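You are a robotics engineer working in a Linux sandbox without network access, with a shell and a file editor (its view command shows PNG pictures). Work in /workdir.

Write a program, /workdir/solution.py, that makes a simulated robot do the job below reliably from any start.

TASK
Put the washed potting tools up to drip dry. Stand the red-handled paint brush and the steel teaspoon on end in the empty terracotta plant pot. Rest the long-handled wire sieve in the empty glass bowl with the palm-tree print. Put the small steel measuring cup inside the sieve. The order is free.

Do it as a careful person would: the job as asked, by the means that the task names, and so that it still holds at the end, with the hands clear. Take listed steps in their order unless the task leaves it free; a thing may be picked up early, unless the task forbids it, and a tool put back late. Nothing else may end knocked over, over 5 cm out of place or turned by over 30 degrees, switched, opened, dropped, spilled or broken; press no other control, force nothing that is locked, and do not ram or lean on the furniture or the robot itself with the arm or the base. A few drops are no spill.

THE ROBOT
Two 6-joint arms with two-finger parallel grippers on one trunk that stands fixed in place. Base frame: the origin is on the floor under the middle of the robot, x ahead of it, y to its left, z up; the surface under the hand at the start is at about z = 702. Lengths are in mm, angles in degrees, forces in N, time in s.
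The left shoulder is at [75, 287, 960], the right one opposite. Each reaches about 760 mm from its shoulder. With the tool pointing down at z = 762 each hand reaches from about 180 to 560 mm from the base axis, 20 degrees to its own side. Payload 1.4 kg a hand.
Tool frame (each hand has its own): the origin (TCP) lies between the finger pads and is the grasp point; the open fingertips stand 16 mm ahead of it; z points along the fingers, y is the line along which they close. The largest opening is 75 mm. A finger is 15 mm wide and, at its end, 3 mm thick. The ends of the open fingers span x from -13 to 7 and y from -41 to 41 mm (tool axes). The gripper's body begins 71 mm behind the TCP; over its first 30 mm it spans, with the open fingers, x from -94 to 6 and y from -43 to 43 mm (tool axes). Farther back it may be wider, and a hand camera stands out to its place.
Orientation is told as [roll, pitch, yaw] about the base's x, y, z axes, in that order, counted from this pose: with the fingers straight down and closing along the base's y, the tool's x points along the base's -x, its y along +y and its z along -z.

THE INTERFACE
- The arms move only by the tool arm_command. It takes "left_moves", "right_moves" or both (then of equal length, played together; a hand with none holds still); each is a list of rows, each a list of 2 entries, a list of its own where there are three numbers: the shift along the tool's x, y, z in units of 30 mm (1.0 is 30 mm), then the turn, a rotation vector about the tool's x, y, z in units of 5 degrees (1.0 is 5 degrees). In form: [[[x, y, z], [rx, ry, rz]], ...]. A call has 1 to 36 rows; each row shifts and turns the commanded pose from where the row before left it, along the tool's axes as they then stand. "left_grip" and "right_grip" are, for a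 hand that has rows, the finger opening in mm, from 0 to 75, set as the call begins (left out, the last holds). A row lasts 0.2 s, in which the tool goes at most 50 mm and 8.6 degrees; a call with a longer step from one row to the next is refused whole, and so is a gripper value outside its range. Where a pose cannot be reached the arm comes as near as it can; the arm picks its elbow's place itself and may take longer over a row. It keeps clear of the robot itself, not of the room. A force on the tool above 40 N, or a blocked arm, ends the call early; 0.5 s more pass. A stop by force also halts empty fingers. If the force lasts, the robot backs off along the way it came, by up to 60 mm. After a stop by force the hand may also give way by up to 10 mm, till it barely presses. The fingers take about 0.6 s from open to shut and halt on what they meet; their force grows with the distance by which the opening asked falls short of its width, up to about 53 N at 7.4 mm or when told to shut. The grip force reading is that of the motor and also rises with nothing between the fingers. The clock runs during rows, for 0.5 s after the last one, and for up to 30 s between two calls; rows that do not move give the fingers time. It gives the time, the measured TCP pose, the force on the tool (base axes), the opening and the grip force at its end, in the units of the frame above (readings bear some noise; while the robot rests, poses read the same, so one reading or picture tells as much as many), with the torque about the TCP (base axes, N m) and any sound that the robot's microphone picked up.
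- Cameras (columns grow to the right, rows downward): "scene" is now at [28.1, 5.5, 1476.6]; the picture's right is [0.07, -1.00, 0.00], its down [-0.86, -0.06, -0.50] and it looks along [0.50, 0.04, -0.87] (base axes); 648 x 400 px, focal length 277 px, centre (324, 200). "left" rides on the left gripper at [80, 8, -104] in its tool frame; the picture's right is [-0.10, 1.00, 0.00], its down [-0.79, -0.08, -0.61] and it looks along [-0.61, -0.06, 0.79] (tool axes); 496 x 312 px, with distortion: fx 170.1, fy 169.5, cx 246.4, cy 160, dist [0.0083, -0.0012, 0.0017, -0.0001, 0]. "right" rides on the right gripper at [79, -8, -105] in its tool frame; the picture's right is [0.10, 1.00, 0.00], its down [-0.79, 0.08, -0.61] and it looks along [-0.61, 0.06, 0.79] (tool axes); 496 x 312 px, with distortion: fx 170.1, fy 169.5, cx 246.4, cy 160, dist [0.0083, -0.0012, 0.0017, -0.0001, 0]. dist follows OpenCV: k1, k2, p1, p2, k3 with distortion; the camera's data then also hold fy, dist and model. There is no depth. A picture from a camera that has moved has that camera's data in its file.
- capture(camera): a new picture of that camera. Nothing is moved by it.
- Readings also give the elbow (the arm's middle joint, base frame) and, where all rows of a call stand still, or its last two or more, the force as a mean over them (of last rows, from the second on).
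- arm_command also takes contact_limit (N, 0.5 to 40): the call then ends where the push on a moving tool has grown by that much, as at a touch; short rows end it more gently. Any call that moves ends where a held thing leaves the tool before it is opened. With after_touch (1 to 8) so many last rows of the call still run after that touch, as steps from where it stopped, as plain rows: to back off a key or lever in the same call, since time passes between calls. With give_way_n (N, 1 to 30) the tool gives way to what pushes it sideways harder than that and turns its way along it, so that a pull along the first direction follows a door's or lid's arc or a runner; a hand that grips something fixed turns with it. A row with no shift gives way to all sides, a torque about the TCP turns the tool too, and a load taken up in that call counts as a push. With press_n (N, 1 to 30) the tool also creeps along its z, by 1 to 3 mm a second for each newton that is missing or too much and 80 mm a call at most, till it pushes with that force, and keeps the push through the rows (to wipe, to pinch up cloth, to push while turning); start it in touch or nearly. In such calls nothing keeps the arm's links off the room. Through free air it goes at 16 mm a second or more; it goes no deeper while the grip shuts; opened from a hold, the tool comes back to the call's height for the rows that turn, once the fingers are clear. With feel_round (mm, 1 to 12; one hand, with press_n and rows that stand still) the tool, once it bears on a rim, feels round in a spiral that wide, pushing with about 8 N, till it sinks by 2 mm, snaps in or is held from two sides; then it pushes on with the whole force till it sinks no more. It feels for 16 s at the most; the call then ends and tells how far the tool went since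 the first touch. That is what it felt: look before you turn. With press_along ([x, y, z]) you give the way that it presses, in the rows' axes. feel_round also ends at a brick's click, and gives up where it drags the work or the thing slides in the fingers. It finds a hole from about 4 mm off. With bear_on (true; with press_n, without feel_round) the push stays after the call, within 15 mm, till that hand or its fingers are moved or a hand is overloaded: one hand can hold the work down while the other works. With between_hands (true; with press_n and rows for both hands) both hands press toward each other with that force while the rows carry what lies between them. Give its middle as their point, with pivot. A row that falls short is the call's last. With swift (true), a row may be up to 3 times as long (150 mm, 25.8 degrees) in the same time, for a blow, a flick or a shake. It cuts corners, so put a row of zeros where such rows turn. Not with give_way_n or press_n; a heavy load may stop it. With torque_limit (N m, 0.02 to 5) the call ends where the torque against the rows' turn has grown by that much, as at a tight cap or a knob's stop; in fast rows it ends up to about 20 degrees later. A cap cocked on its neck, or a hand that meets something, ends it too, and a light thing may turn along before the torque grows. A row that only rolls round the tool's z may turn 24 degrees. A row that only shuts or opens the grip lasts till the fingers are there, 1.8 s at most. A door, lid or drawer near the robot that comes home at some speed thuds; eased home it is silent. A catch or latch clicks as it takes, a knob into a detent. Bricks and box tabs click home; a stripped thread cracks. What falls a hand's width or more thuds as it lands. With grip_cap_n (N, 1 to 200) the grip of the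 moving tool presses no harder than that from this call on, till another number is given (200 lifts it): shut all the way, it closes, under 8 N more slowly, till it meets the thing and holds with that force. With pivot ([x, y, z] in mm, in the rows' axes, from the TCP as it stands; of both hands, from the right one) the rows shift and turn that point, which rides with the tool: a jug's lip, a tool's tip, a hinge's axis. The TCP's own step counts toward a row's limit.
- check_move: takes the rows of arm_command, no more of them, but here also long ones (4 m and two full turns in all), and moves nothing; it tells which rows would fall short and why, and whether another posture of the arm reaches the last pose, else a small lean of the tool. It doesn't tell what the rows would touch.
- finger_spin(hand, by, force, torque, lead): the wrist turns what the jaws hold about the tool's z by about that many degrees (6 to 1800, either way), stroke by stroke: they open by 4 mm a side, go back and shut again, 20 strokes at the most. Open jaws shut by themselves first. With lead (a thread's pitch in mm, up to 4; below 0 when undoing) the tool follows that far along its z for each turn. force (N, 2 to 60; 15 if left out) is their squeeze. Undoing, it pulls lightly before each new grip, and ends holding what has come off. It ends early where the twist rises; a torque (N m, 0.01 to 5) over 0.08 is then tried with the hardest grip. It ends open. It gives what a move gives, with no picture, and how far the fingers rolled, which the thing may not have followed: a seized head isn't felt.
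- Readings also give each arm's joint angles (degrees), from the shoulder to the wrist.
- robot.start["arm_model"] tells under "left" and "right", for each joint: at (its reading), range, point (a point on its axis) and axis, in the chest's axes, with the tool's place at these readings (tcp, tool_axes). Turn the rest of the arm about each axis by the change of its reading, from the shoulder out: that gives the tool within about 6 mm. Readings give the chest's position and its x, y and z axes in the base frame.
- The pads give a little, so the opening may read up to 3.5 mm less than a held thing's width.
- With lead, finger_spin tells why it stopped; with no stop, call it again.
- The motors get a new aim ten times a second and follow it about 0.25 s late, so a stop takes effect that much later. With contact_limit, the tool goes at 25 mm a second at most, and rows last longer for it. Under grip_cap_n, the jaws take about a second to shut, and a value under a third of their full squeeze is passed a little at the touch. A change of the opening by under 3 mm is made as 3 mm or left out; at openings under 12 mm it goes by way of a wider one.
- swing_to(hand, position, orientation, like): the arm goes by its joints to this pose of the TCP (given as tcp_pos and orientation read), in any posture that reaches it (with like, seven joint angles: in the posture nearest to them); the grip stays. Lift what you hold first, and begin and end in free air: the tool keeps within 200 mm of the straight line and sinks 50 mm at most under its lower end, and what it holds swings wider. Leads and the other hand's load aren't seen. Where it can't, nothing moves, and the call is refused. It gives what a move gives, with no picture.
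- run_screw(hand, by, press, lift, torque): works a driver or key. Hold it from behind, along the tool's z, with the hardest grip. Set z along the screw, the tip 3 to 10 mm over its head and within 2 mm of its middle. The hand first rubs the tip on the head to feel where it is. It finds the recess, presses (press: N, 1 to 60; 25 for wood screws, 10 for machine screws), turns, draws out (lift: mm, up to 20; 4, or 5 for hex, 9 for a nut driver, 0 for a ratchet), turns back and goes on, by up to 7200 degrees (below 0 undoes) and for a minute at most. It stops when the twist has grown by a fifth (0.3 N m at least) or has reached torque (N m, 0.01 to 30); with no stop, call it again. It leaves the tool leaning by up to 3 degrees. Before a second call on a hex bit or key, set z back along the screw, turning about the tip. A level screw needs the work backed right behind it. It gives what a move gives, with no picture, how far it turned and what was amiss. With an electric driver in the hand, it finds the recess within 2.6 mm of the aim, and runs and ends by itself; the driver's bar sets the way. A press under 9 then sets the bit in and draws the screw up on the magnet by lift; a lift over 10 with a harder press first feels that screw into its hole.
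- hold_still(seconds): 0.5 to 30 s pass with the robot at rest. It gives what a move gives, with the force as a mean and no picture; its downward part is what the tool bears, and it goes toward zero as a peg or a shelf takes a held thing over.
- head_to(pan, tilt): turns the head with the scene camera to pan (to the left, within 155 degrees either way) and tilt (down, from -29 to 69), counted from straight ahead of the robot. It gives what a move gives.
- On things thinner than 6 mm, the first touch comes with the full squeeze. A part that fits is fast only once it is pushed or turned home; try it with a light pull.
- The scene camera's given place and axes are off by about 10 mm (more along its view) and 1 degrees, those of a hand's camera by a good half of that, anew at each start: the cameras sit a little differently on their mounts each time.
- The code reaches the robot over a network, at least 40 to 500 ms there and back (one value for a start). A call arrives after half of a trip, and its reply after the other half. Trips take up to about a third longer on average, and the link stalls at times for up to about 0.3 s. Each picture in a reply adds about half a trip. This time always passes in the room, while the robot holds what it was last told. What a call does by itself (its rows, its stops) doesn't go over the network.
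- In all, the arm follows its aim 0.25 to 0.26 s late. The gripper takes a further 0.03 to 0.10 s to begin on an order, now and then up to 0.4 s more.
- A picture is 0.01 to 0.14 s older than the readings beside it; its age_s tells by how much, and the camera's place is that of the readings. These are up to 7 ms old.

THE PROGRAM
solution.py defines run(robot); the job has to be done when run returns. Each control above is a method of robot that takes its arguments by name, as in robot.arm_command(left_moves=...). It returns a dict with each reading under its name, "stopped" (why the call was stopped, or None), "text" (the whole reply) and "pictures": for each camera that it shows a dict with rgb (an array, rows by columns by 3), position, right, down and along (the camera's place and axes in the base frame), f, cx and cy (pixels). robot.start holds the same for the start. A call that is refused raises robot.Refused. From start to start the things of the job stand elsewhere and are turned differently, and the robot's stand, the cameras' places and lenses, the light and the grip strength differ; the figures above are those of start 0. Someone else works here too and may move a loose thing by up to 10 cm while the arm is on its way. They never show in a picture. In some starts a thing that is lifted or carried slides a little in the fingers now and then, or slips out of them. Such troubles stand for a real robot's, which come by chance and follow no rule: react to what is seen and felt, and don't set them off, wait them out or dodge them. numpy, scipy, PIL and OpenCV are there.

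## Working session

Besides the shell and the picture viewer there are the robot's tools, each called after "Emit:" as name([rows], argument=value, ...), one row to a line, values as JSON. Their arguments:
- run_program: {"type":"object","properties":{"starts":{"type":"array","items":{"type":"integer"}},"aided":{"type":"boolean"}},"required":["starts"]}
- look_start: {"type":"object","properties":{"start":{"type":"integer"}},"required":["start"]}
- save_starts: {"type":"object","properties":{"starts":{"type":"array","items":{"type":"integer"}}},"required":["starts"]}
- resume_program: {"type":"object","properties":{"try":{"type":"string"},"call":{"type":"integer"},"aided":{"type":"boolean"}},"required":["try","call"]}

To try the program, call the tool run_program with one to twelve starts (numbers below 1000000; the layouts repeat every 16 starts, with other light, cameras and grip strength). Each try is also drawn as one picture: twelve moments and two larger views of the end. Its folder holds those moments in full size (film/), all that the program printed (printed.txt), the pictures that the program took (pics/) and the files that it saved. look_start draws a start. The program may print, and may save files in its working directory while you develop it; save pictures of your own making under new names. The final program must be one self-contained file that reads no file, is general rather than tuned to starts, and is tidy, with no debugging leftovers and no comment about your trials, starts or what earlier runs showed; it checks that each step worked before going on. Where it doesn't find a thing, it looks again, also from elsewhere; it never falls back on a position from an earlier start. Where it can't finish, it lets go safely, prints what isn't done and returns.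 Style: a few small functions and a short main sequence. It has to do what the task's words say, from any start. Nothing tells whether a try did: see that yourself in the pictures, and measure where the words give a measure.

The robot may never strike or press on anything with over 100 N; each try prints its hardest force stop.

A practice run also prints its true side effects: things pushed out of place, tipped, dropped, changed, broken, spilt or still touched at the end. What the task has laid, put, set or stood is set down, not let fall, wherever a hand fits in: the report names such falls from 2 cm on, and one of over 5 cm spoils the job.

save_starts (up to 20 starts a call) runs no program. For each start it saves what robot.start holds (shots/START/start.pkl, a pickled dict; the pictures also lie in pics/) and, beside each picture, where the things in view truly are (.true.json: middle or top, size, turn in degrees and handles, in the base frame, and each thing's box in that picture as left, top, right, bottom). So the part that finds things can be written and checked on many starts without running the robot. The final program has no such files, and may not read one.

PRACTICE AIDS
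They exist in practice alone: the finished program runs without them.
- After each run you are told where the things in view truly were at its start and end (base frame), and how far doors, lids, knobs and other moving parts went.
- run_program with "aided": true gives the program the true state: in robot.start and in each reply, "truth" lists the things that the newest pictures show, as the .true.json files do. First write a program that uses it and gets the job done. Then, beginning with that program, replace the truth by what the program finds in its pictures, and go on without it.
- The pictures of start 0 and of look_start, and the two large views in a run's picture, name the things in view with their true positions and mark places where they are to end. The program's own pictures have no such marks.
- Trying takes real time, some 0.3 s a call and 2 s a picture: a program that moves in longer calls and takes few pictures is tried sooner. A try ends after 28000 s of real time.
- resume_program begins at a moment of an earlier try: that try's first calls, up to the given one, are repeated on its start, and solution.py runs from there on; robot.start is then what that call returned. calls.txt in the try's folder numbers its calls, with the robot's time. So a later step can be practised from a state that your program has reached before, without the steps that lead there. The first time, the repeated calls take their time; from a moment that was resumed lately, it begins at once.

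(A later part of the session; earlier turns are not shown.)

```bash
cd /workdir && ls && wc -l src/* dev/* && cat src/a_base.py src/b_cam.py
```

```text
__pycache__
build.sh
dev
pics
runs
shots
show_truth.py
solution.py
src
src_v1
start0
   147 src/a_base.py
   152 src/b_cam.py
   206 src/c_things.py
   113 src/d_arm.py
   114 src/e_plan.py
   256 src/f_main.py
    71 dev/ba.py
     6 dev/cache_16.pkl
     5 dev/cache_17.pkl
     5 dev/cache_18.pkl
     8 dev/cache_19.pkl
     3 dev/cache_20.pkl
    10 dev/cache_21.pkl
     8 dev/cache_22.pkl
     6 dev/cache_23.pkl
     8 dev/cache_24.pkl
     3 dev/cache_25.pkl
     3 dev/cache_26.pkl
     6 dev/cache_27.pkl
     8 dev/cal2.py
    23 dev/collect.py
    40 dev/ds.py
    38 dev/explore1.py
    64 dev/explore2.py
    31 dev/fitmodel.py
    32 dev/geo.py
   109 dev/hooks.py
    32 dev/kin.py
     3 dev/lg.sh
    13 dev/load2.py
     6 dev/mont.py
     7 dev/mont2.py
    82 dev/old_a.py
   117 dev/old_b.py
    13 dev/over.py
    18 dev/selfcol.py
    21 dev/selfcol2.py
    29 dev/showfit.py
    19 dev/spoonpot.py
    14 dev/spoonpot2.py
    15 dev/spoontab.py
    13 dev/summ.sh
    11 dev/t1.py
    18 dev/t2.py
    10 dev/t3.py
    26 dev/t4.py
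     9 dev/t5.py
     9 dev/t6.py
    18 dev/tfind.py
    27 dev/tplan.py
    46 dev/tune.py
     9 dev/vcue.py
    14 dev/view_obj.py
  2074 total
"""Puts the potting tools up to dry: brush and teaspoon on end in the plant pot, the sieve in
the palm-print bowl and the measuring cup in the sieve.

Lengths are in mm and angles in degrees.  Poses are 4 x 4 matrices, mostly stacks of them."""
import itertools
from contextlib import suppress

import cv2
import numpy as np
from scipy.optimize import least_squares
from scipy.spatial import cKDTree
from scipy.spatial.transform import Rotation

TABLE = 702.0
TRUNK = 185.0  # the gripper has to stay ahead of this to clear the robot's body
SIDE = {"left": 1, "right": -1}
X, Y, Z = np.eye(3)
DOWN = np.diag([-1.0, 1.0, -1.0, 1.0])  # the tool with its fingers straight down


# ------------------------------------------------------------------ geometry

def pose(shift=(0, 0, 0), turn=(0, 0, 0)):
    """The pose with this shift and this rotation vector."""
    shift, turn = np.broadcast_arrays(shift, np.radians(turn))
    T = np.tile(np.eye(4), shift.shape[:-1] + (1, 1))
    T[..., :3, :3] = Rotation.from_rotvec(turn.reshape(-1, 3).copy()).as_matrix().reshape(turn.shape + (3,))
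    T[..., :3, 3] = shift
    return T


def turned(axis, angle):
    return pose(turn=np.multiply.outer(angle, axis))


def raised(T, height):
    return pose(np.multiply.outer(height, Z)) @ T


def framed(origin, axes):
    T = pose(origin)
    T[:3, :3] = Rotation.from_matrix(np.transpose(axes)).as_matrix()
    return T


def inverse(T):
    return np.linalg.inv(T)


def place(T):
    return T[..., :3, 3]


def turn_of(T):
    turn = Rotation.from_matrix(T[..., :3, :3].reshape(-1, 3, 3)).as_rotvec(degrees=True)
    return turn.reshape(T.shape[:-2] + (3,))


def moved(T, points):
    return points @ np.swapaxes(T[..., :3, :3], -1, -2) + T[..., None, :3, 3]


def heading(v):
    return np.degrees(np.arctan2(v[..., 1], v[..., 0]))


def length(v):
    return np.linalg.norm(v, axis=-1)


def combinations(*values):
    """One array for each list of values, together running through all their combinations."""
    return np.array(list(itertools.product(*values)), float).T


def block(x, y, z):
    return combinations(x, y, z).T


def strung(corners, step):
    """Evenly spaced rows along the straight lines through the given rows."""
    corners = np.array(corners, float)
    run = np.r_[0, np.cumsum(length(np.diff(corners, axis=0)))]
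    along = np.linspace(0, run[-1], int(run[-1] / step) + 2)
    return np.transpose([np.interp(along, run, column) for column in corners.T])


def ring(radius, z, count):
    angle = np.linspace(0, 2 * np.pi, count, endpoint=False)
    return np.c_[radius * np.cos(angle), radius * np.sin(angle), np.full(count, z)]


class Linkage:
    """The kinematics of one arm, with the errors of its readings."""
    JOINTS = [0, 1, 3, 4, 5, 6]

    def __init__(self, start, hand):
        model, chest = start["arm_model"][hand], framed(start["chest position"], start["chest axes"])
        self.at, self.range, points, axes = (
            np.array(model[key], float)[self.JOINTS] for key in ("at", "range", "point", "axis"))
        self.points = moved(chest, points)
        self.axes = axes @ chest[:3, :3].T / length(axes)[:, None]
        self.tool = chest @ framed(model["tcp"], model["tool_axes"])
        self.errors = np.zeros(15)  # joint zeros, shift of the base, the camera on its mount

    def frames(self, q):
        steps = pose(self.points) @ pose(turn=(q - self.at)[..., None] * self.axes) @ pose(-self.points)
        return np.stack(list(itertools.accumulate(np.moveaxis(steps, -3, 0), np.matmul)), -3)

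    def read(self, q):
        """The tool's pose as the robot reads it."""
        return self.frames(q)[..., -1, :, :] @ self.tool

    def true(self, q):
        """The tool's pose as it really is."""
        return pose(self.errors[6:9]) @ self.read(q + self.errors[:6])

    def joints(self, q):
        """Where the joints are, and their axes."""
        frames = pose(self.errors[6:9]) @ self.frames(q + self.errors[:6])
        turn = frames[..., :3, :3]
        return (turn @ self.points[..., None])[..., 0] + place(frames), (turn @ self.axes[..., None])[..., 0]

    def bearing(self, spot):
        return heading(spot - self.points[0])

    def solve(self, goal):
        """Joint angles (elbow up) for true tool poses, and the degrees that each posture has to
        spare.  Those are below zero where the pose is out of reach and only come near."""
        square = np.array([0, 0, 90, 0, 90, 0]) - self.errors[:6]  # forearm and tool straight ahead
        points, axes = self.joints(square)
        points[4, 2] = points[5, 2]  # where the last two axes cross
        motion = goal @ inverse(self.true(square))
        wrist = moved(motion, points[4:5])[..., 0, :] - points[0]
        yaw = heading(wrist)
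        rest = (turned(Z, -yaw) @ motion)[..., :3, :3]
        pitch, cant, roll = np.arctan2(-rest[..., 2, 0], rest[..., 0, 0]), np.arcsin(rest[..., 1, 0].clip(-1, 1)), \
            np.arctan2(-rest[..., 1, 2], rest[..., 1, 1])
        post, upper, fore, hand = np.diff(points[:5], axis=0) @ [1, 0, -1j]  # in the arm's plane
        span = length(wrist[..., :2]) - 1j * wrist[..., 2] - post - hand * np.exp(1j * pitch)
        fold = (abs(span) ** 2 - abs(upper) ** 2 - abs(fore) ** 2) / (2 * abs(upper * fore))
        elbow = np.arccos(fold.clip(-1, 0.985)) - np.angle(fore / upper)
        shoulder = np.angle(span / (upper + fore * np.exp(1j * elbow)))
        angles = np.stack([np.radians(yaw), shoulder, elbow, pitch - shoulder - elbow, cant, roll], -1)
        q = square + np.degrees(angles) * axes.sum(1).round()
        spare = np.minimum(q - self.range[:, 0], self.range[:, 1] - q).min(-1)
        return q.clip(*(self.range + [1, -1]).T), np.minimum(spare - 1, (0.985 - fold) * 100)


# ------------------------------------------------------------------ cameras

def blur(image, sigma):
    return cv2.GaussianBlur(image, (0, 0), sigma)


def tints(rgb, sigma):
    """Red over green and green over blue as logarithms, and where they could be wood's."""
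    red, green, blue = np.moveaxis(np.log(blur(rgb.astype(np.float32), sigma) + 6), -1, 0)
    warm, yellow = red - green, green - blue
    return warm, yellow, (warm > 0.08) & (yellow > 0.7 * warm) & (red > np.log(50))


def cues(rgb, line_width):
    """Maps of a picture that are 1 on one kind of surface each, and 0 on others."""
    warm, yellow, wood = tints(rgb, 0.6)
    warm, yellow = (tint - np.median(np.r_[tint[wood], [usual] * 999]) for tint, usual in ((warm, 0.38), (yellow, 0.58)))
    red, light = warm - 0.7 * yellow, np.log(rgb.sum(2, dtype=np.float32) + 30)
    odd = np.abs(blur(light, 0.5) - cv2.medianBlur(np.uint8(light * 37), line_width) / np.float32(37))
    maps = {"red": red / 0.7 - 0.3, "clay": red / 0.2 - 0.2, "steel": -(warm + yellow) / 0.8,
            "dark": np.median(light) - blur(light, 0.6), "line": blur(odd, 0.7) / 0.2 - 0.1,
            "wood": cv2.erode(np.float32(tints(rgb, 1.2)[2]), np.ones((5, 5)), borderValue=0), "light": light / 7}
    return {name: np.float32(values.clip(0, 1)) for name, values in maps.items()}


class View:
    """One picture, with the pose of its camera and the posture of the arm that carries it."""

    def __init__(self, picture, hand=None, q=None):
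        self.cues, self.hand, self.q = cues(np.asarray(picture["rgb"]), 9 if hand else 5), hand, q
        self.given = self.pose = framed(picture["position"], [picture[axis] for axis in ("right", "down", "along")])
        self.focal = float(picture["f"]), float(picture.get("fy", picture["f"]))
        self.centre = float(picture["cx"]) - 0.5, float(picture["cy"]) - 0.5
        self.dist = [float(k) for k in picture.get("dist", [0] * 4)[:4]]

    def local(self, points):
        return (points - place(self.pose)) @ self.pose[:3, :3]

    def pixels(self, local):
        """Where points, given in the camera's frame, appear."""
        depth = np.maximum(local[..., 2], 1)
        x, y = (np.clip(local[..., i] / depth, -2, 2) for i in (0, 1))
        if any(self.dist):
            k1, k2, p1, p2 = self.dist
            r = x * x + y * y
            swell = 1 + r * (k1 + k2 * r) + 2 * p1 * y + 2 * p2 * x
            x, y = x * swell + p2 * r, y * swell + p1 * r
        return [np.float32(v * f + c) for v, f, c in zip((x, y), self.focal, self.centre)]

    def sample(self, image, local):
        """The image's values at a two-dimensional array of points; NaN where they are not seen."""
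        return cv2.remap(image, *self.pixels(local), cv2.INTER_LINEAR, borderValue=np.nan)

    def hide(self, points, margin=2):
        """Blanks out the convex body with these points."""
        local = self.local(points)
        if local[:, 2].min() > 20:
            hull = cv2.convexHull(np.stack(self.pixels(local), -1).round().astype(np.int32))
            for image in self.cues.values():
                cv2.fillConvexPoly(image, hull, np.nan)
                cv2.polylines(image, [hull], True, np.nan, 2 * margin)


def table_grid(step, low=(150, -600), high=(850, 600)):
    x, y = np.meshgrid(*(np.arange(a, b, step) for a, b in zip(low, high)), indexing="ij")
    return np.stack([x, y, np.full(x.shape, TABLE)], -1)


def grain(view, grid):
    """The wood grain as from straight above, and where it is seen well."""
    offset = grid - place(view.pose)
    steep = length(offset[..., :2]) < 1.3 * -offset[..., 2]
    seen = np.float32((view.sample(view.cues["wood"], view.local(grid)) > 0.99) & steep)
    light = 7 * np.nan_to_num(view.sample(view.cues["light"], view.local(grid))) * seen
    fine, coarse = (blur(light, sigma) / (blur(seen, sigma) + 1e-4) for sigma in (0.8, 5))
    return np.clip(fine - coarse, -0.08, 0.08) * seen, seen


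def grain_matches(views, reach, step=1.5, half=18):
    """Patches of grain found in two views: the views' numbers and the directions of sight."""
    grid = table_grid(step)
    maps, seen = zip(*(grain(view, grid) for view in views))
    full = [cv2.blur(s, (2 * half + 1,) * 2) > 0.85 for s in seen]
    far, found = half + int(reach / step), []
    for i, j in itertools.combinations(range(len(views)), 2):
        for r, c in np.argwhere((full[i] & full[j])[far:-far:half, far:-far:half]) * half + far:
            score = cv2.matchTemplate(maps[j][r - far:r + far + 1, c - far:c + far + 1],
                                      maps[i][r - half:r + half + 1, c - half:c + half + 1], cv2.TM_CCOEFF_NORMED)
            a, b = np.unravel_index(score.argmax(), score.shape)
            if score[a, b] > 0.5 and 0 < min(a, b) and max(a, b) < len(score) - 1:
                peak = [(s[0] - s[2]) / (2 * (s[0] - 2 * s[1] + s[2]) - 1e-9)
                        for s in (score[a - 1:a + 2, b], score[a, b - 1:b + 2])]
                shift = np.r_[np.add([a, b], peak) - (far - half), 0] * step
                found.append(([i, j], [views[i].local(grid[r, c]), views[j].local(grid[r, c] + shift)]))
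    return np.array([f[0] for f in found], int).reshape(-1, 2), np.reshape([f[1] for f in found], (-1, 2, 3))


def hand_camera(link, q, given):
    """The true pose of a hand's camera."""
    return link.true(q) @ inverse(link.read(q)) @ given @ pose(link.errors[9:12], link.errors[12:])


def calibrate(views, links):
    """Finds the errors of both arms and of the head camera (the first view) that make the wood
    grain agree in all views.  Gives the head camera's correction and each view's good matches."""
    arm_spread = [1.5, 1.5, 1.5, 3, 2, 2, 8, 8, 8, 4, 4, 4, 0.5, 0.5, 0.5]
    play = [[1.2] * 3 + [0.3] * 3 if view.hand else [8] * 3 + [0.8] * 3 for view in views]
    spread = np.r_[arm_spread, arm_spread, np.ravel(play)]
    given = np.array([view.given for view in views])

    def cameras(x):
        errors, poses = x * spread, given.copy()
        for hand, own in zip(links, errors[:30].reshape(2, 15)):
            links[hand].errors = own
            its = [i for i, view in enumerate(views) if view.hand == hand]
            poses[its] = hand_camera(links[hand], np.reshape([views[i].q for i in its], (-1, 6)), given[its])
        own = errors[30:].reshape(-1, 6)
        return poses @ pose(own[:, :3], own[:, 3:])

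    def gaps(x):
        poses = cameras(x)[pairs]
        eye, way = place(poses), np.einsum("nkij,nkj->nki", poses[..., :3, :3], sights)
        spots = eye[..., :2] + way[..., :2] * (TABLE - eye[..., 2:]) / way[..., 2:]
        return (spots[:, 0] - spots[:, 1]) * [1, 0.5]  # the grain runs along y and tells less there

    def misfit(x):
        gap = gaps(x)
        return np.r_[(gap / np.hypot(1, length(gap) / (reach / 5))[:, None]).ravel(), x]

    x = np.zeros(len(spread))
    for reach in (40, 15, 6):
        pairs, sights = grain_matches(views, reach)
        x = least_squares(misfit, x, max_nfev=10, ftol=1e-4).x
        for view, T in zip(views, cameras(x)):
            view.pose = T
    good = pairs[length(gaps(x)) < 1]
    return inverse(given[0]) @ views[0].pose, np.bincount(good.ravel(), minlength=len(views))


def find_clutter(views):
    """Points on top of whatever is not bare wood: no view sees the table through them."""
    grid = table_grid(5, high=(950, 600))
    others = [cv2.dilate(np.nan_to_num(np.max([view.cues[cue] for cue in ("clay", "steel", "line")], 0), nan=1),
                         np.ones((5, 5))) for view in views]
    solid = np.ones(grid.shape[:2], bool)
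    for _ in range(8):
        for view, other in zip(views, others):
            solid &= ~(view.sample(other, view.local(grid)) < 0.4)
        grid[solid] += 12 * Z
    return grid[grid[..., 2] > TABLE + 12]
```

```bash
cd /workdir && cat src/c_things.py
```

```text
# ------------------------------------------------------------------ things

def edge(cue, half, inner=-2.0, outer=2.5):
    """Pairs of points on both sides of an outline, given by its left half from back to front.
    The cue is stronger at the first point of each pair."""
    line = strung(half, 6)
    out = np.cross(Z, np.gradient(line, axis=0))
    pairs = line[:, None] + (out / length(out)[:, None])[:, None] * [[inner], [outer]]
    pairs[:, 0, 1] = np.maximum(pairs[:, 0, 1], 0)
    return [(cue, np.r_[pairs, pairs * [1, -1, 1]])]


def wire(cue, half, gap=4.0):
    return edge(cue, half, 0, gap) + edge(cue, half, 0, -gap)


def arc(radius, z):
    return ring(radius, z, 48)[24::-1]


BRUSH_HANDLE = [(-111, 0, 9), (-108, 8, 9), (-100, 13, 9), (-85, 14.5, 9), (-70, 13.5, 9), (-50, 11, 9),
                (-33, 9.5, 9), (-20, 12, 9), (-5, 19, 9), (8, 23.5, 9), (16, 24, 12), (16, 0, 15)]
BRISTLES = [(55, 0, 15), (55, 25, 12), (110, 25.5, 9), (110, 0, 9)]
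SPOON = [(-68, 0, 2), (-65, 5, 2), (-45, 4.5, 4), (-5, 3, 8), (20, 2.3, 11), (27, 5, 10), (36, 11.5, 10),
         (48, 14, 10), (60, 11.5, 11), (69, 6, 12), (72, 0, 12)]
CUP_HANDLE = [(43, 8.5, 51), (116, 10.3, 51), (123, 6.5, 51), (125, 0, 51)]
SIEVE_MESH = [(0, 0), (31, 6), (58, 24), (76, 51), (82, 82), (86, 82)]
SIEVE_HANDLE = [(90, 18, 76), (122, 9.3, 76), (228, 11.3, 76), (235, 7, 76), (237, 0, 76)]
SIEVE_EAR = [(-109, 0, 83), (-105, 12, 83), (-88, 16, 83)]


def revolved(profile):
    return np.concatenate([ring(radius, z, int(1.5 * radius) + 1) for radius, z in strung(profile, 4)])


def filled(half, count=5):
    return np.concatenate([strung(half, 4) * [1, y, 1] for y in np.linspace(-1, 1, count)])


def grasps(spots, opening):
    """Tool poses in a thing's frame, with their costs, whose fingers close across its handle and
    stay above the table.  Each spot gives a place along the handle, its height and a cost."""
    spot, yaw, tilt, cant = combinations(range(len(spots)), (0, 180), range(-50, 51, 10), (-8, 0, 8))
    x, z, cost = np.array(spots, float)[spot.astype(int)].T
    tools = pose(np.c_[x, 0 * x, z]) @ turned(Z, yaw) @ turned(Y, tilt) @ turned(X, cant) @ DOWN @ pose((3, 0, -4))
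    sunk = moved(tools, block((-10, 4), (-opening / 2, opening / 2), (16,)))[..., 2].min(1).clip(None, 0)
    return tools @ pose(np.outer(-sunk / tools[:, 2, 2], Z)), cost + (tilt / 30) ** 2 + (cant / 8) ** 2


def on_end(skin, ends, offsets, leans):
    """Poses in the pot's frame, with their costs, of a thing that stands on one of its ends."""
    end, side, offset, lean, spin = combinations(range(len(ends)), range(0, 360, 15), offsets, leans, range(0, 360, 30))
    x, z = np.array(ends, float)[end.astype(int)].T
    poses = (turned(Z, side) @ pose(np.outer(offset, X)) @ turned(Y, lean) @ turned(Z, spin)
             @ turned(Y, 90 * np.sign(x)) @ pose(-np.c_[x, 0 * x, z]))
    cost = np.abs(lean - leans[0]) / 16 + np.abs(offset - offsets[0]) / 16 + 0.3 * np.sin(np.radians(spin)) ** 2
    return raised(poses, 13 - moved(poses, skin[::5])[..., 2].min(1)), cost


def nested(centre, own_centre, tilts, roll):
    """Poses in a round vessel's frame, with their costs, of a thing that turns about a centre."""
    side, tilt, cant = combinations(range(0, 360, 5), tilts, (-1, 0, 1))
    poses = pose(centre * Z) @ turned(Z, side) @ turned(Y, tilt) @ turned(X, cant * roll) @ pose(-own_centre * Z)
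    return poses, np.abs(tilt - tilts[0]) / 5 + 1.5 * np.abs(cant)


class Thing:
    """A thing's looks and shape, and what is known of its place."""
    vessel, pivot, tilts, slack = None, 0, (0,), (3, 3, 0, 0, 0, 0)

    def __init__(self, name, least, edges, skin):
        """A fit counts as a sighting if its quality is over least."""
        self.name, self.least, self.edges, self.skin = name, least, edges, skin
        self.pose, self.in_doubt, self.lost, self.done = None, False, False, False

    def points(self):
        return moved(self.pose, self.skin)

    def rests(self):
        """The ways in which it may lie on the table."""
        return pose((TABLE + self.pivot) * Z) @ turned(Y, self.tilts) @ pose(-self.pivot * Z)


class Utensil(Thing):
    """A thing to put away, with the ways to hold it, to set it in its vessel and to rest there."""
    slack = (3, 3, 0, 0, 0, 2)

    def __init__(self, *looks, widths, spots, vessel, goals, stands):
        super().__init__(*looks)
        self.widths, self.opening, self.tries = widths, widths[1] + 20, 0
        self.grasps, self.vessel, self.goals, self.stands = grasps(spots, self.opening), vessel, goals, stands[0]

    def distrust(self, grasp):
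        """Makes a grasp that failed, and those like it, a little dearer."""
        tools, cost = self.grasps
        cost += length(turn_of(inverse(grasp) @ tools)) < 15


def models():
    edges = edge("clay", arc(61, 111), -3, 3) + edge("clay", arc(41, 4), -3, 3) + edge("dark", arc(54, 115))
    pot = Thing("plant pot", 0.11, edges, revolved([(0, 9), (32, 9), (53, 115), (61, 113)]))

    edges = edge("line", arc(83, 77), 0, 7) + edge("line", arc(83, 77), 0, -20)
    bowl = Thing("glass bowl", 0.18, edges, revolved([(0, 8), (40, 10), (70, 40), (81, 81), (84, 81)]))

    skin, ends = filled(SPOON), [(-68, 2), (72, 11)]
    spoon = Utensil("teaspoon", 0.23, edge("steel", SPOON) + edge("line", SPOON, -3, 5), skin,
                    widths=(2, 9), spots=[(10, 9, 0), (-25, 6, 1)], vessel=pot,
                    goals=on_end(skin, ends, (8, 0), (18, 12, 6)), stands=on_end(skin, ends, (-20, 0, 15), (15, 28)))

    edges = (edge("steel", arc(88, 82), -4, 4) + wire("steel", SIEVE_HANDLE) + wire("line", SIEVE_HANDLE)
             + wire("steel", SIEVE_EAR))
    skin = np.r_[revolved(SIEVE_MESH), filled(SIEVE_HANDLE), filled(SIEVE_EAR)]
    sieve = Utensil("sieve", 0.09, edges, skin,
                    widths=(19, 29), spots=[(135, 76, 0), (165, 76, 1.5)], vessel=bowl,
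                    goals=nested(108, 82, (3, 0, -3), 5), stands=nested(108, 82, (-4, 4, 12), 6))
    sieve.pivot, sieve.tilts, sieve.slack = 81, (5, 19), (3, 3, 0, 3, 3, 2)  # it rocks on its round bottom

    edges = edge("steel", arc(40, 51)[:-2]) + edge("steel", CUP_HANDLE)
    skin = np.r_[revolved([(0, 1), (34, 1), (40, 51)]), filled(CUP_HANDLE)]
    cup = Utensil("measuring cup", 0.2, edges, skin,
                  widths=(16, 23), spots=[(108, 51, 0)], vessel=sieve,
                  goals=nested(82, 68, (-16, -20), 10), stands=nested(80, 68, (-14, -22, -30), 12))

    skin = np.concatenate([filled(BRUSH_HANDLE[:-1] + BRISTLES[1:3], 11) * [1, 1, 0] + z * Z for z in (1, 16)])
    brush = Utensil("brush", 0.22, edge("red", BRUSH_HANDLE) + edge("dark", BRISTLES), skin,
                    widths=(17, 33), spots=[(-35, 9, 0), (-75, 9, 0.5)], vessel=pot,
                    goals=on_end(skin, [(110, 9)], (0, -7, 7), (18, 12, 6)),
                    stands=on_end(skin, [(110, 9), (-111, 9)], (-15, 5), (18, 30)))
    return [pot, bowl, spoon, sieve, cup, brush]


def agreement(thing, poses, views, every=1):
    """For each pose: how well the thing's edges show in the views, and how much of them is in sight."""
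    score, sight = np.zeros((2, len(poses)))
    for view in views:
        local = (inverse(view.pose) @ poses).astype(np.float32)
        for cue, pairs in thing.edges:
            points = pairs[::every].reshape(-1, 3).astype(np.float32)
            values = view.sample(view.cues[cue], moved(local, points))
            contrast = values[:, ::2] - values[:, 1::2]
            score += np.nansum(contrast, 1)
            sight += np.isfinite(contrast).sum(1)
    count = sum(len(pairs[::every]) for _, pairs in thing.edges)
    return score / count, sight / count


def missing(thing, views):
    """Whether the views show a thing's place well, but not the thing."""
    score, sight = agreement(thing, thing.pose[None], views)
    return sight[0] > 0.5 and score[0] < 0.5 * thing.least * sight[0]


def best_fit(thing, views, before, after, guesses, spread, pull=0.0):
    """Finds the step (shift and turn) between two poses that makes the thing agree best with the
    views, starting from guesses; pull draws it toward no step.  Gives the pose and its quality."""
    random = np.random.default_rng(0)
    for keep, tries, scale, every in (60, 25, 1, 4), (15, 40, 0.5, 3), (4, 60, 0.25, 2), (2, 60, 0.1, 1), (1, 1, 0, 1):
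        poses = before @ pose(guesses[:, :3], guesses[:, 3:]) @ after
        score, sight = agreement(thing, poses, views, every)
        order = np.argsort(pull * length(guesses / np.maximum(spread, 1e-3)) - score)[:keep]
        steps = random.normal(size=(tries, keep, 6)) * spread * scale
        guesses = np.r_[guesses[order], (guesses[order] + steps).reshape(-1, 6)]
    return poses[order[0]], score[order[0]] / max(sight[order[0]], 0.6)


def fit_near(thing, views, frame, guess, spread, pull):
    """Fits a thing close to a guess, with the given spread along and about the frame's axes."""
    guesses = np.random.default_rng(0).normal(size=(2000, 6)) * spread * np.linspace(0, 3, 2000)[:, None]
    return best_fit(thing, views, frame, inverse(frame) @ guess, guesses, spread, pull)


def nudge(thing, views, guess):
    """Fits a thing at rest close to a guess."""
    frame = pose(place(guess @ pose(thing.pivot * Z)), heading(guess[:3, 0]) * Z)
    return fit_near(thing, views, frame, guess, thing.slack, 0.005)


def in_hand(thing, views, tool, hold):
    """Fits a held thing, which may have slid or swung between the fingers."""
    return fit_near(thing, views, tool, tool @ hold, (2.5, 2, 1.5, 4, 4, 2), 0.01)


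def search_level(thing, views, middle, reach):
    """Finds a thing that is shifted and turned on the level from a pose; the first view has to show it."""
    shifts = np.arange(-reach, reach, 6)
    guesses = combinations(shifts, shifts, [0], [0], [0], range(0, 360 if thing.vessel else 1, 10)).T
    before, after = pose(place(middle)), pose(-place(middle)) @ middle
    score = np.concatenate([agreement(thing, before @ pose(some[:, :3], some[:, 3:]) @ after, views[:1], 4)[0]
                            for some in np.array_split(guesses, len(guesses) // 5000 + 1)])
    found, _ = best_fit(thing, views, before, after, guesses[np.argsort(-score)[:2000]], (3, 3, 0, 0, 0, 4))
    return nudge(thing, views, found)


def search_table(thing, views, spot=(480, 0), reach=400):
    """Finds a thing that lies on the table within reach of the spot."""
    fits = [search_level(thing, views, pose((*spot[:2], 0)) @ rest, reach) for rest in thing.rests()]
    return max(fits, key=lambda fit: fit[1])


def search_vessel(thing, views):
    """Finds a thing that rests in its vessel."""
    guesses = np.c_[place(thing.stands), turn_of(thing.stands)]
    return best_fit(thing, views, thing.vessel.pose, np.eye(4), guesses, (4, 4, 3, 5, 5, 5))
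```

```bash
cd /workdir && cat src/d_arm.py src/e_plan.py
```

```text
# ------------------------------------------------------------------ arms

def gripper(opening):
    """The gripper's convex parts, each by its two end faces, in the tool's frame."""
    half = opening / 2
    fingers = [np.r_[block((-13, 7), (s * half, s * (half + 3)), (16,)),
                     block((-82, 7), (s * half, s * (half + 27)), (-60,))] for s in (1, -1)]
    others = [((-94, 6), (-48, 48), (-62, -101)), ((-76, -12), (-32, 32), (-101, -260)),
              ((-12, 70), (-10, 10), (-100, -125)), ((66, 98), (-22, 22), (-95, -128))]
    return fingers + [np.r_[block(x, y, z[:1]), block(x, y, z[1:])] for x, y, z in others]


def gripper_skin(opening):
    """Points all over the gripper."""
    rows = []
    for part in gripper(opening):
        for face in strung(part.reshape(2, 12), 24).reshape(-1, 4, 3):
            rows.append(strung(face[[0, 1, 3, 2, 0]], 12) if length(face[0] - face[3]) > 30 else face)
    return np.concatenate(rows)


class Stopped(Exception):
    """A step did not work; the text says why."""


class Arm:
    """Moves one arm through joint postures and keeps track of where it is and was sent."""
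    PARKED = np.array([-50.0, 0, 100, 80, 90, 0])

    def __init__(self, robot, hand):
        self.robot, self.hand, self.link = robot, hand, Linkage(robot.start, hand)
        self.note(robot.start)
        self.sent, self.slipped = self.q, False

    def note(self, reply):
        self.q = np.array(reply[self.hand + "_joint angles"])[Linkage.JOINTS]
        self.width = reply[self.hand + "_gripper_width"]

    def tool(self):
        return self.link.true(self.q)

    def command(self, rows, **options):
        try:
            reply = self.robot.arm_command(**{self.hand + "_moves": rows.tolist()}, **options)
        except self.robot.Refused as refusal:
            reply = {**self.robot.hold_still(seconds=0.5), "stopped": str(refusal)}
        self.note(reply)
        self.slipped = "left the tool" in (reply["stopped"] or "")
        if reply["stopped"] or "out of reach" in reply["text"]:
            self.sent = self.q
            raise Stopped(reply["stopped"] or "the arm fell short")

    def follow(self, postures, pace=1.0, **options):
        """Goes through the postures, easing in and out."""
        path = strung(np.vstack([self.sent, postures]), 0.1)
        tools = self.link.read(path)
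        steps = inverse(tools[:-1]) @ tools[1:]
        effort = np.r_[0, np.cumsum(np.maximum(length(place(steps)) / 30, length(turn_of(steps)) / 6))] / pace
        clock = np.linspace(0, 1, int(effort[-1] * 1.3) + 3)
        eased = effort[-1] * (clock - 0.045 * np.sin(2 * np.pi * clock))
        tools = self.link.read(np.transpose([np.interp(eased, effort, angles) for angles in path.T]))
        steps = inverse(tools[:-1]) @ tools[1:]
        rows = np.stack([place(steps) / 30, turn_of(steps) / 5], 1)
        self.sent = path[-1]
        for first in range(0, len(rows), 36):
            self.command(rows[first:first + 36], **options)

    def creep(self, tools):
        """Goes slowly through the poses, making up for the sag and friction that the arm shows now."""
        self.follow(self.link.solve(tools)[0] + np.clip(self.sent - self.q, -5, 5), pace=0.4)

    def lower_to(self, goal):
        """Comes down onto the pose in ever shorter stages."""
        top = max(place(self.tool())[2] - place(goal)[2], 30)
        for heights in (np.linspace(top, 25, 8)[1:], [12], [5], [0]):
            self.creep(raised(goal, heights))

    def back_off(self, distance):
        """Draws the fingers back along themselves."""
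        self.creep(self.tool() @ pose(np.outer(np.linspace(0, -distance, 5)[1:], Z)))

    def grip(self, opening):
        self.command(np.zeros((4, 2, 3)), **{self.hand + "_grip": opening})

    def bodies(self):
        """The convex parts of the arm, as far as they can hide things from a camera."""
        points = self.link.joints(self.q)[0]
        ball = np.r_[ring(55, 0, 8), ring(35, 45, 4), ring(35, -45, 4)]
        links = [np.r_[points[i] + ball, points[j] + ball] for i, j in ((1, 2), (2, 3), (3, 4), (4, 5))]
        return [moved(self.tool(), part) for part in gripper(self.width)] + links

    def look(self):
        view = View(self.robot.capture(camera=self.hand)["pictures"][self.hand], self.hand, self.q)
        view.pose = hand_camera(self.link, self.q, view.given)
        for part in self.bodies()[:3]:
            view.hide(part)
        for image in view.cues.values():
            image[int(0.76 * len(image)):] = np.nan
        return view

    def lookout(self, spot, roll, lean, cant):
        """A tool pose well over the things from which the hand's camera sees the spot."""
        side, spot = SIDE[self.hand], np.array(spot)
        tool = (turned(Z, self.link.bearing(spot)) @ turned(X, side * cant) @ turned(Y, -lean)
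                @ DOWN @ turned(Z, side * roll))
        eye, sight = moved(tool, np.array([[80, 0, -104], [-0.22, 0, 1]]))
        tool[:3, 3] = spot - eye + sight * (TABLE + 190 + eye[2] - spot[2]) / sight[2]
        outward = np.r_[(place(tool) - self.link.points[0])[:2], 0]
        tool[:3, 3] += outward * (np.clip(length(outward), 230, 440 + 2 * lean) / length(outward) - 1)
        tool[0, 3] += max(TRUNK - moved(tool, gripper_skin(self.width))[:, 0].min(), 0)
        return tool


# ------------------------------------------------------------------ planning

class Relief:
    """The heights of what stands on the table, swollen by several margins."""
    LOW, SIZE, STEP, MARGINS = np.array([0, -900]), (400, 600), 3, (3, 6, 9, 15, 24)

    def __init__(self, point_sets):
        points, top = np.concatenate([np.zeros((1, 3)), *point_sets]), np.zeros(self.SIZE, np.float32)
        np.maximum.at(top, self.cells(points), points[:, 2])
        disks = [cv2.getStructuringElement(cv2.MORPH_ELLIPSE, (2 * m // self.STEP + 1,) * 2) for m in self.MARGINS]
        self.tops = np.stack([cv2.dilate(top, disk) + m for disk, m in zip(disks, self.MARGINS)], -1)

    def cells(self, points):
        cells = ((points[..., :2] - self.LOW) / self.STEP).astype(int).clip(0, np.subtract(self.SIZE, 1))
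        return cells[..., 0], cells[..., 1]

    def crowding(self, points):
        """For each set of points, how many of the margins it breaks (5: it all but touches)."""
        return (points[..., 2:] < self.tops[self.cells(points)]).any(-2).sum(-1)

    def overlap(self, points):
        """For each set of points, how far it sinks into the relief."""
        return (self.tops[self.cells(points)][..., 0] - points[..., 2]).max(-1).clip(0)


class Planner:
    """Chooses how to hold a thing and how to set it down, by reach and by room."""
    NO_WAY = 30
    CROWDING_COST = np.array([0, 0.2, 0.7, 1.5, 3, NO_WAY])

    def __init__(self, thing, things, clutter):
        others = [other for other in things if other is not thing and other.pose is not None]
        self.thing, self.clutter, self.skin = thing, clutter, gripper_skin(thing.opening)
        self.solid = Relief(other.points() for other in others)
        mates = [other for other in others if (other.done or other.lost) and other.vessel is thing.vessel]
        self.mates = Relief(other.points() for other in mates)
        self.beside = Relief(other.points() for other in others if other not in (thing.vessel, thing.vessel.vessel, *mates))
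        self.spots = [place(other.pose) for other in others]
        self.body = self.skin[:, 2] < -55
        tools, cost = thing.grasps
        self.grasps = tools, cost + self.NO_WAY * (Relief([thing.points()]).crowding(moved(thing.pose @ tools, self.skin[self.body])) > 3)

    def room_cost(self, tools):
        skin = moved(tools, self.skin)
        barred = (skin[:, self.body, 2].min(1) < TABLE + 10) | (skin[..., 0].min(1) < TRUNK)
        return self.CROWDING_COST[self.solid.crowding(skin)] + 0.4 * self.clutter.crowding(skin) + self.NO_WAY * barred

    def blocked(self, tool):
        """Whether the hand would run well into another thing."""
        return self.solid.overlap(moved(tool, self.skin)) > 12

    def costs(self, link, poses, grasps):
        """The cost of holding the thing in each pose (rows) with each grasp (columns); poses and
        grasps come with costs of their own.  Pairs far worse than the best are left infinite."""
        tools = (poses[0][:, None] @ grasps[0]).reshape(-1, 4, 4)
        cost, full = np.add.outer(poses[1], grasps[1]).ravel(), np.full(len(tools), np.inf)
        some = np.flatnonzero(cost < self.NO_WAY)
        spare = np.minimum(link.solve(tools[some])[1], link.solve(raised(tools[some], 60))[1] + 3)
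        cost[some] += np.where(spare > 1, 8 / (np.abs(spare) + 2), self.NO_WAY)
        order = np.argsort(cost)
        for first in range(0, min(np.sum(cost < self.NO_WAY), 15000), 500):
            batch = order[first:first + 500]
            if cost[batch[0]] > full.min() + 1.5:
                break
            full[batch] = cost[batch] + self.room_cost(tools[batch])
        return full.reshape(len(poses[0]), -1)

    def cheapest(self, link, poses, grasps):
        costs = self.costs(link, poses, grasps)
        row, column = np.unravel_index(costs.argmin(), costs.shape)
        return costs[row, column], poses[0][row], grasps[0][column]

    def goals(self):
        """The thing's poses in its vessel."""
        poses, cost = self.thing.vessel.pose @ self.thing.goals[0], self.thing.goals[1]
        skin = moved(poses, self.thing.skin[::5])
        cost = cost + self.CROWDING_COST[self.beside.crowding(skin)] + 0.2 * self.clutter.crowding(skin)
        return poses, cost + self.mates.overlap(skin) / 30

    def layovers(self, links):
        """Poses on the table, among the other things, from where the thing is easy to put away."""
        here = place(self.thing.pose)
        spots = np.concatenate([strung([here, spot], 40)[:-1] for spot in self.spots]) * [1, 1, 0]
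        poses = (pose(spots)[:, None] @ turned(Z, np.arange(0, 360, 20))).reshape(-1, 4, 4) @ self.thing.rests()[0]
        skin = moved(poses, self.thing.skin[::5])
        cost = 4 + length(place(poses) - here) / 200 + self.NO_WAY * (self.solid.crowding(skin) + self.clutter.crowding(skin))
        onward = [self.costs(link, self.goals(), self.grasps).min(0) for link in links]
        return poses, np.min([self.costs(link, (poses, cost), (self.grasps[0], then)).min(1)
                              for link, then in zip(links, onward)], 0)

    def move(self, arms, poses):
        """The best way to bring the thing to one of the poses: cost, pose, grasp and arm."""
        ways = []
        for arm in arms:
            picks = self.costs(arm.link, (self.thing.pose[None], [0]), self.grasps)[0]
            ways.append((*self.cheapest(arm.link, poses, (self.grasps[0], picks)), arm))
        return min(ways, key=lambda way: way[0])


def route(link, q, goal, body, relief, floor):
    """Postures that lead up, across and to over the goal, as low as the relief and the floor let
    the body (points in the tool's frame) pass."""
    ends = np.array([link.true(q), goal])
    lowest = moved(ends, body)[..., 2].min(1)
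    for level in np.arange(floor, TABLE + 300, 15):
        rise = np.maximum(level - lowest, 0)
        up = np.vstack([q, link.solve(raised(ends[0], np.linspace(0, rise[0], 8)[1:]))[0]])
        across = np.linspace(up[-1], link.solve(raised(goal, rise[1]))[0], 30)
        points = moved(link.true(across), body)
        if relief.crowding(points).max() == 0 and points[..., 2].min() > floor - 10:
            break
    return np.vstack([up[1:], across[-1]])
```

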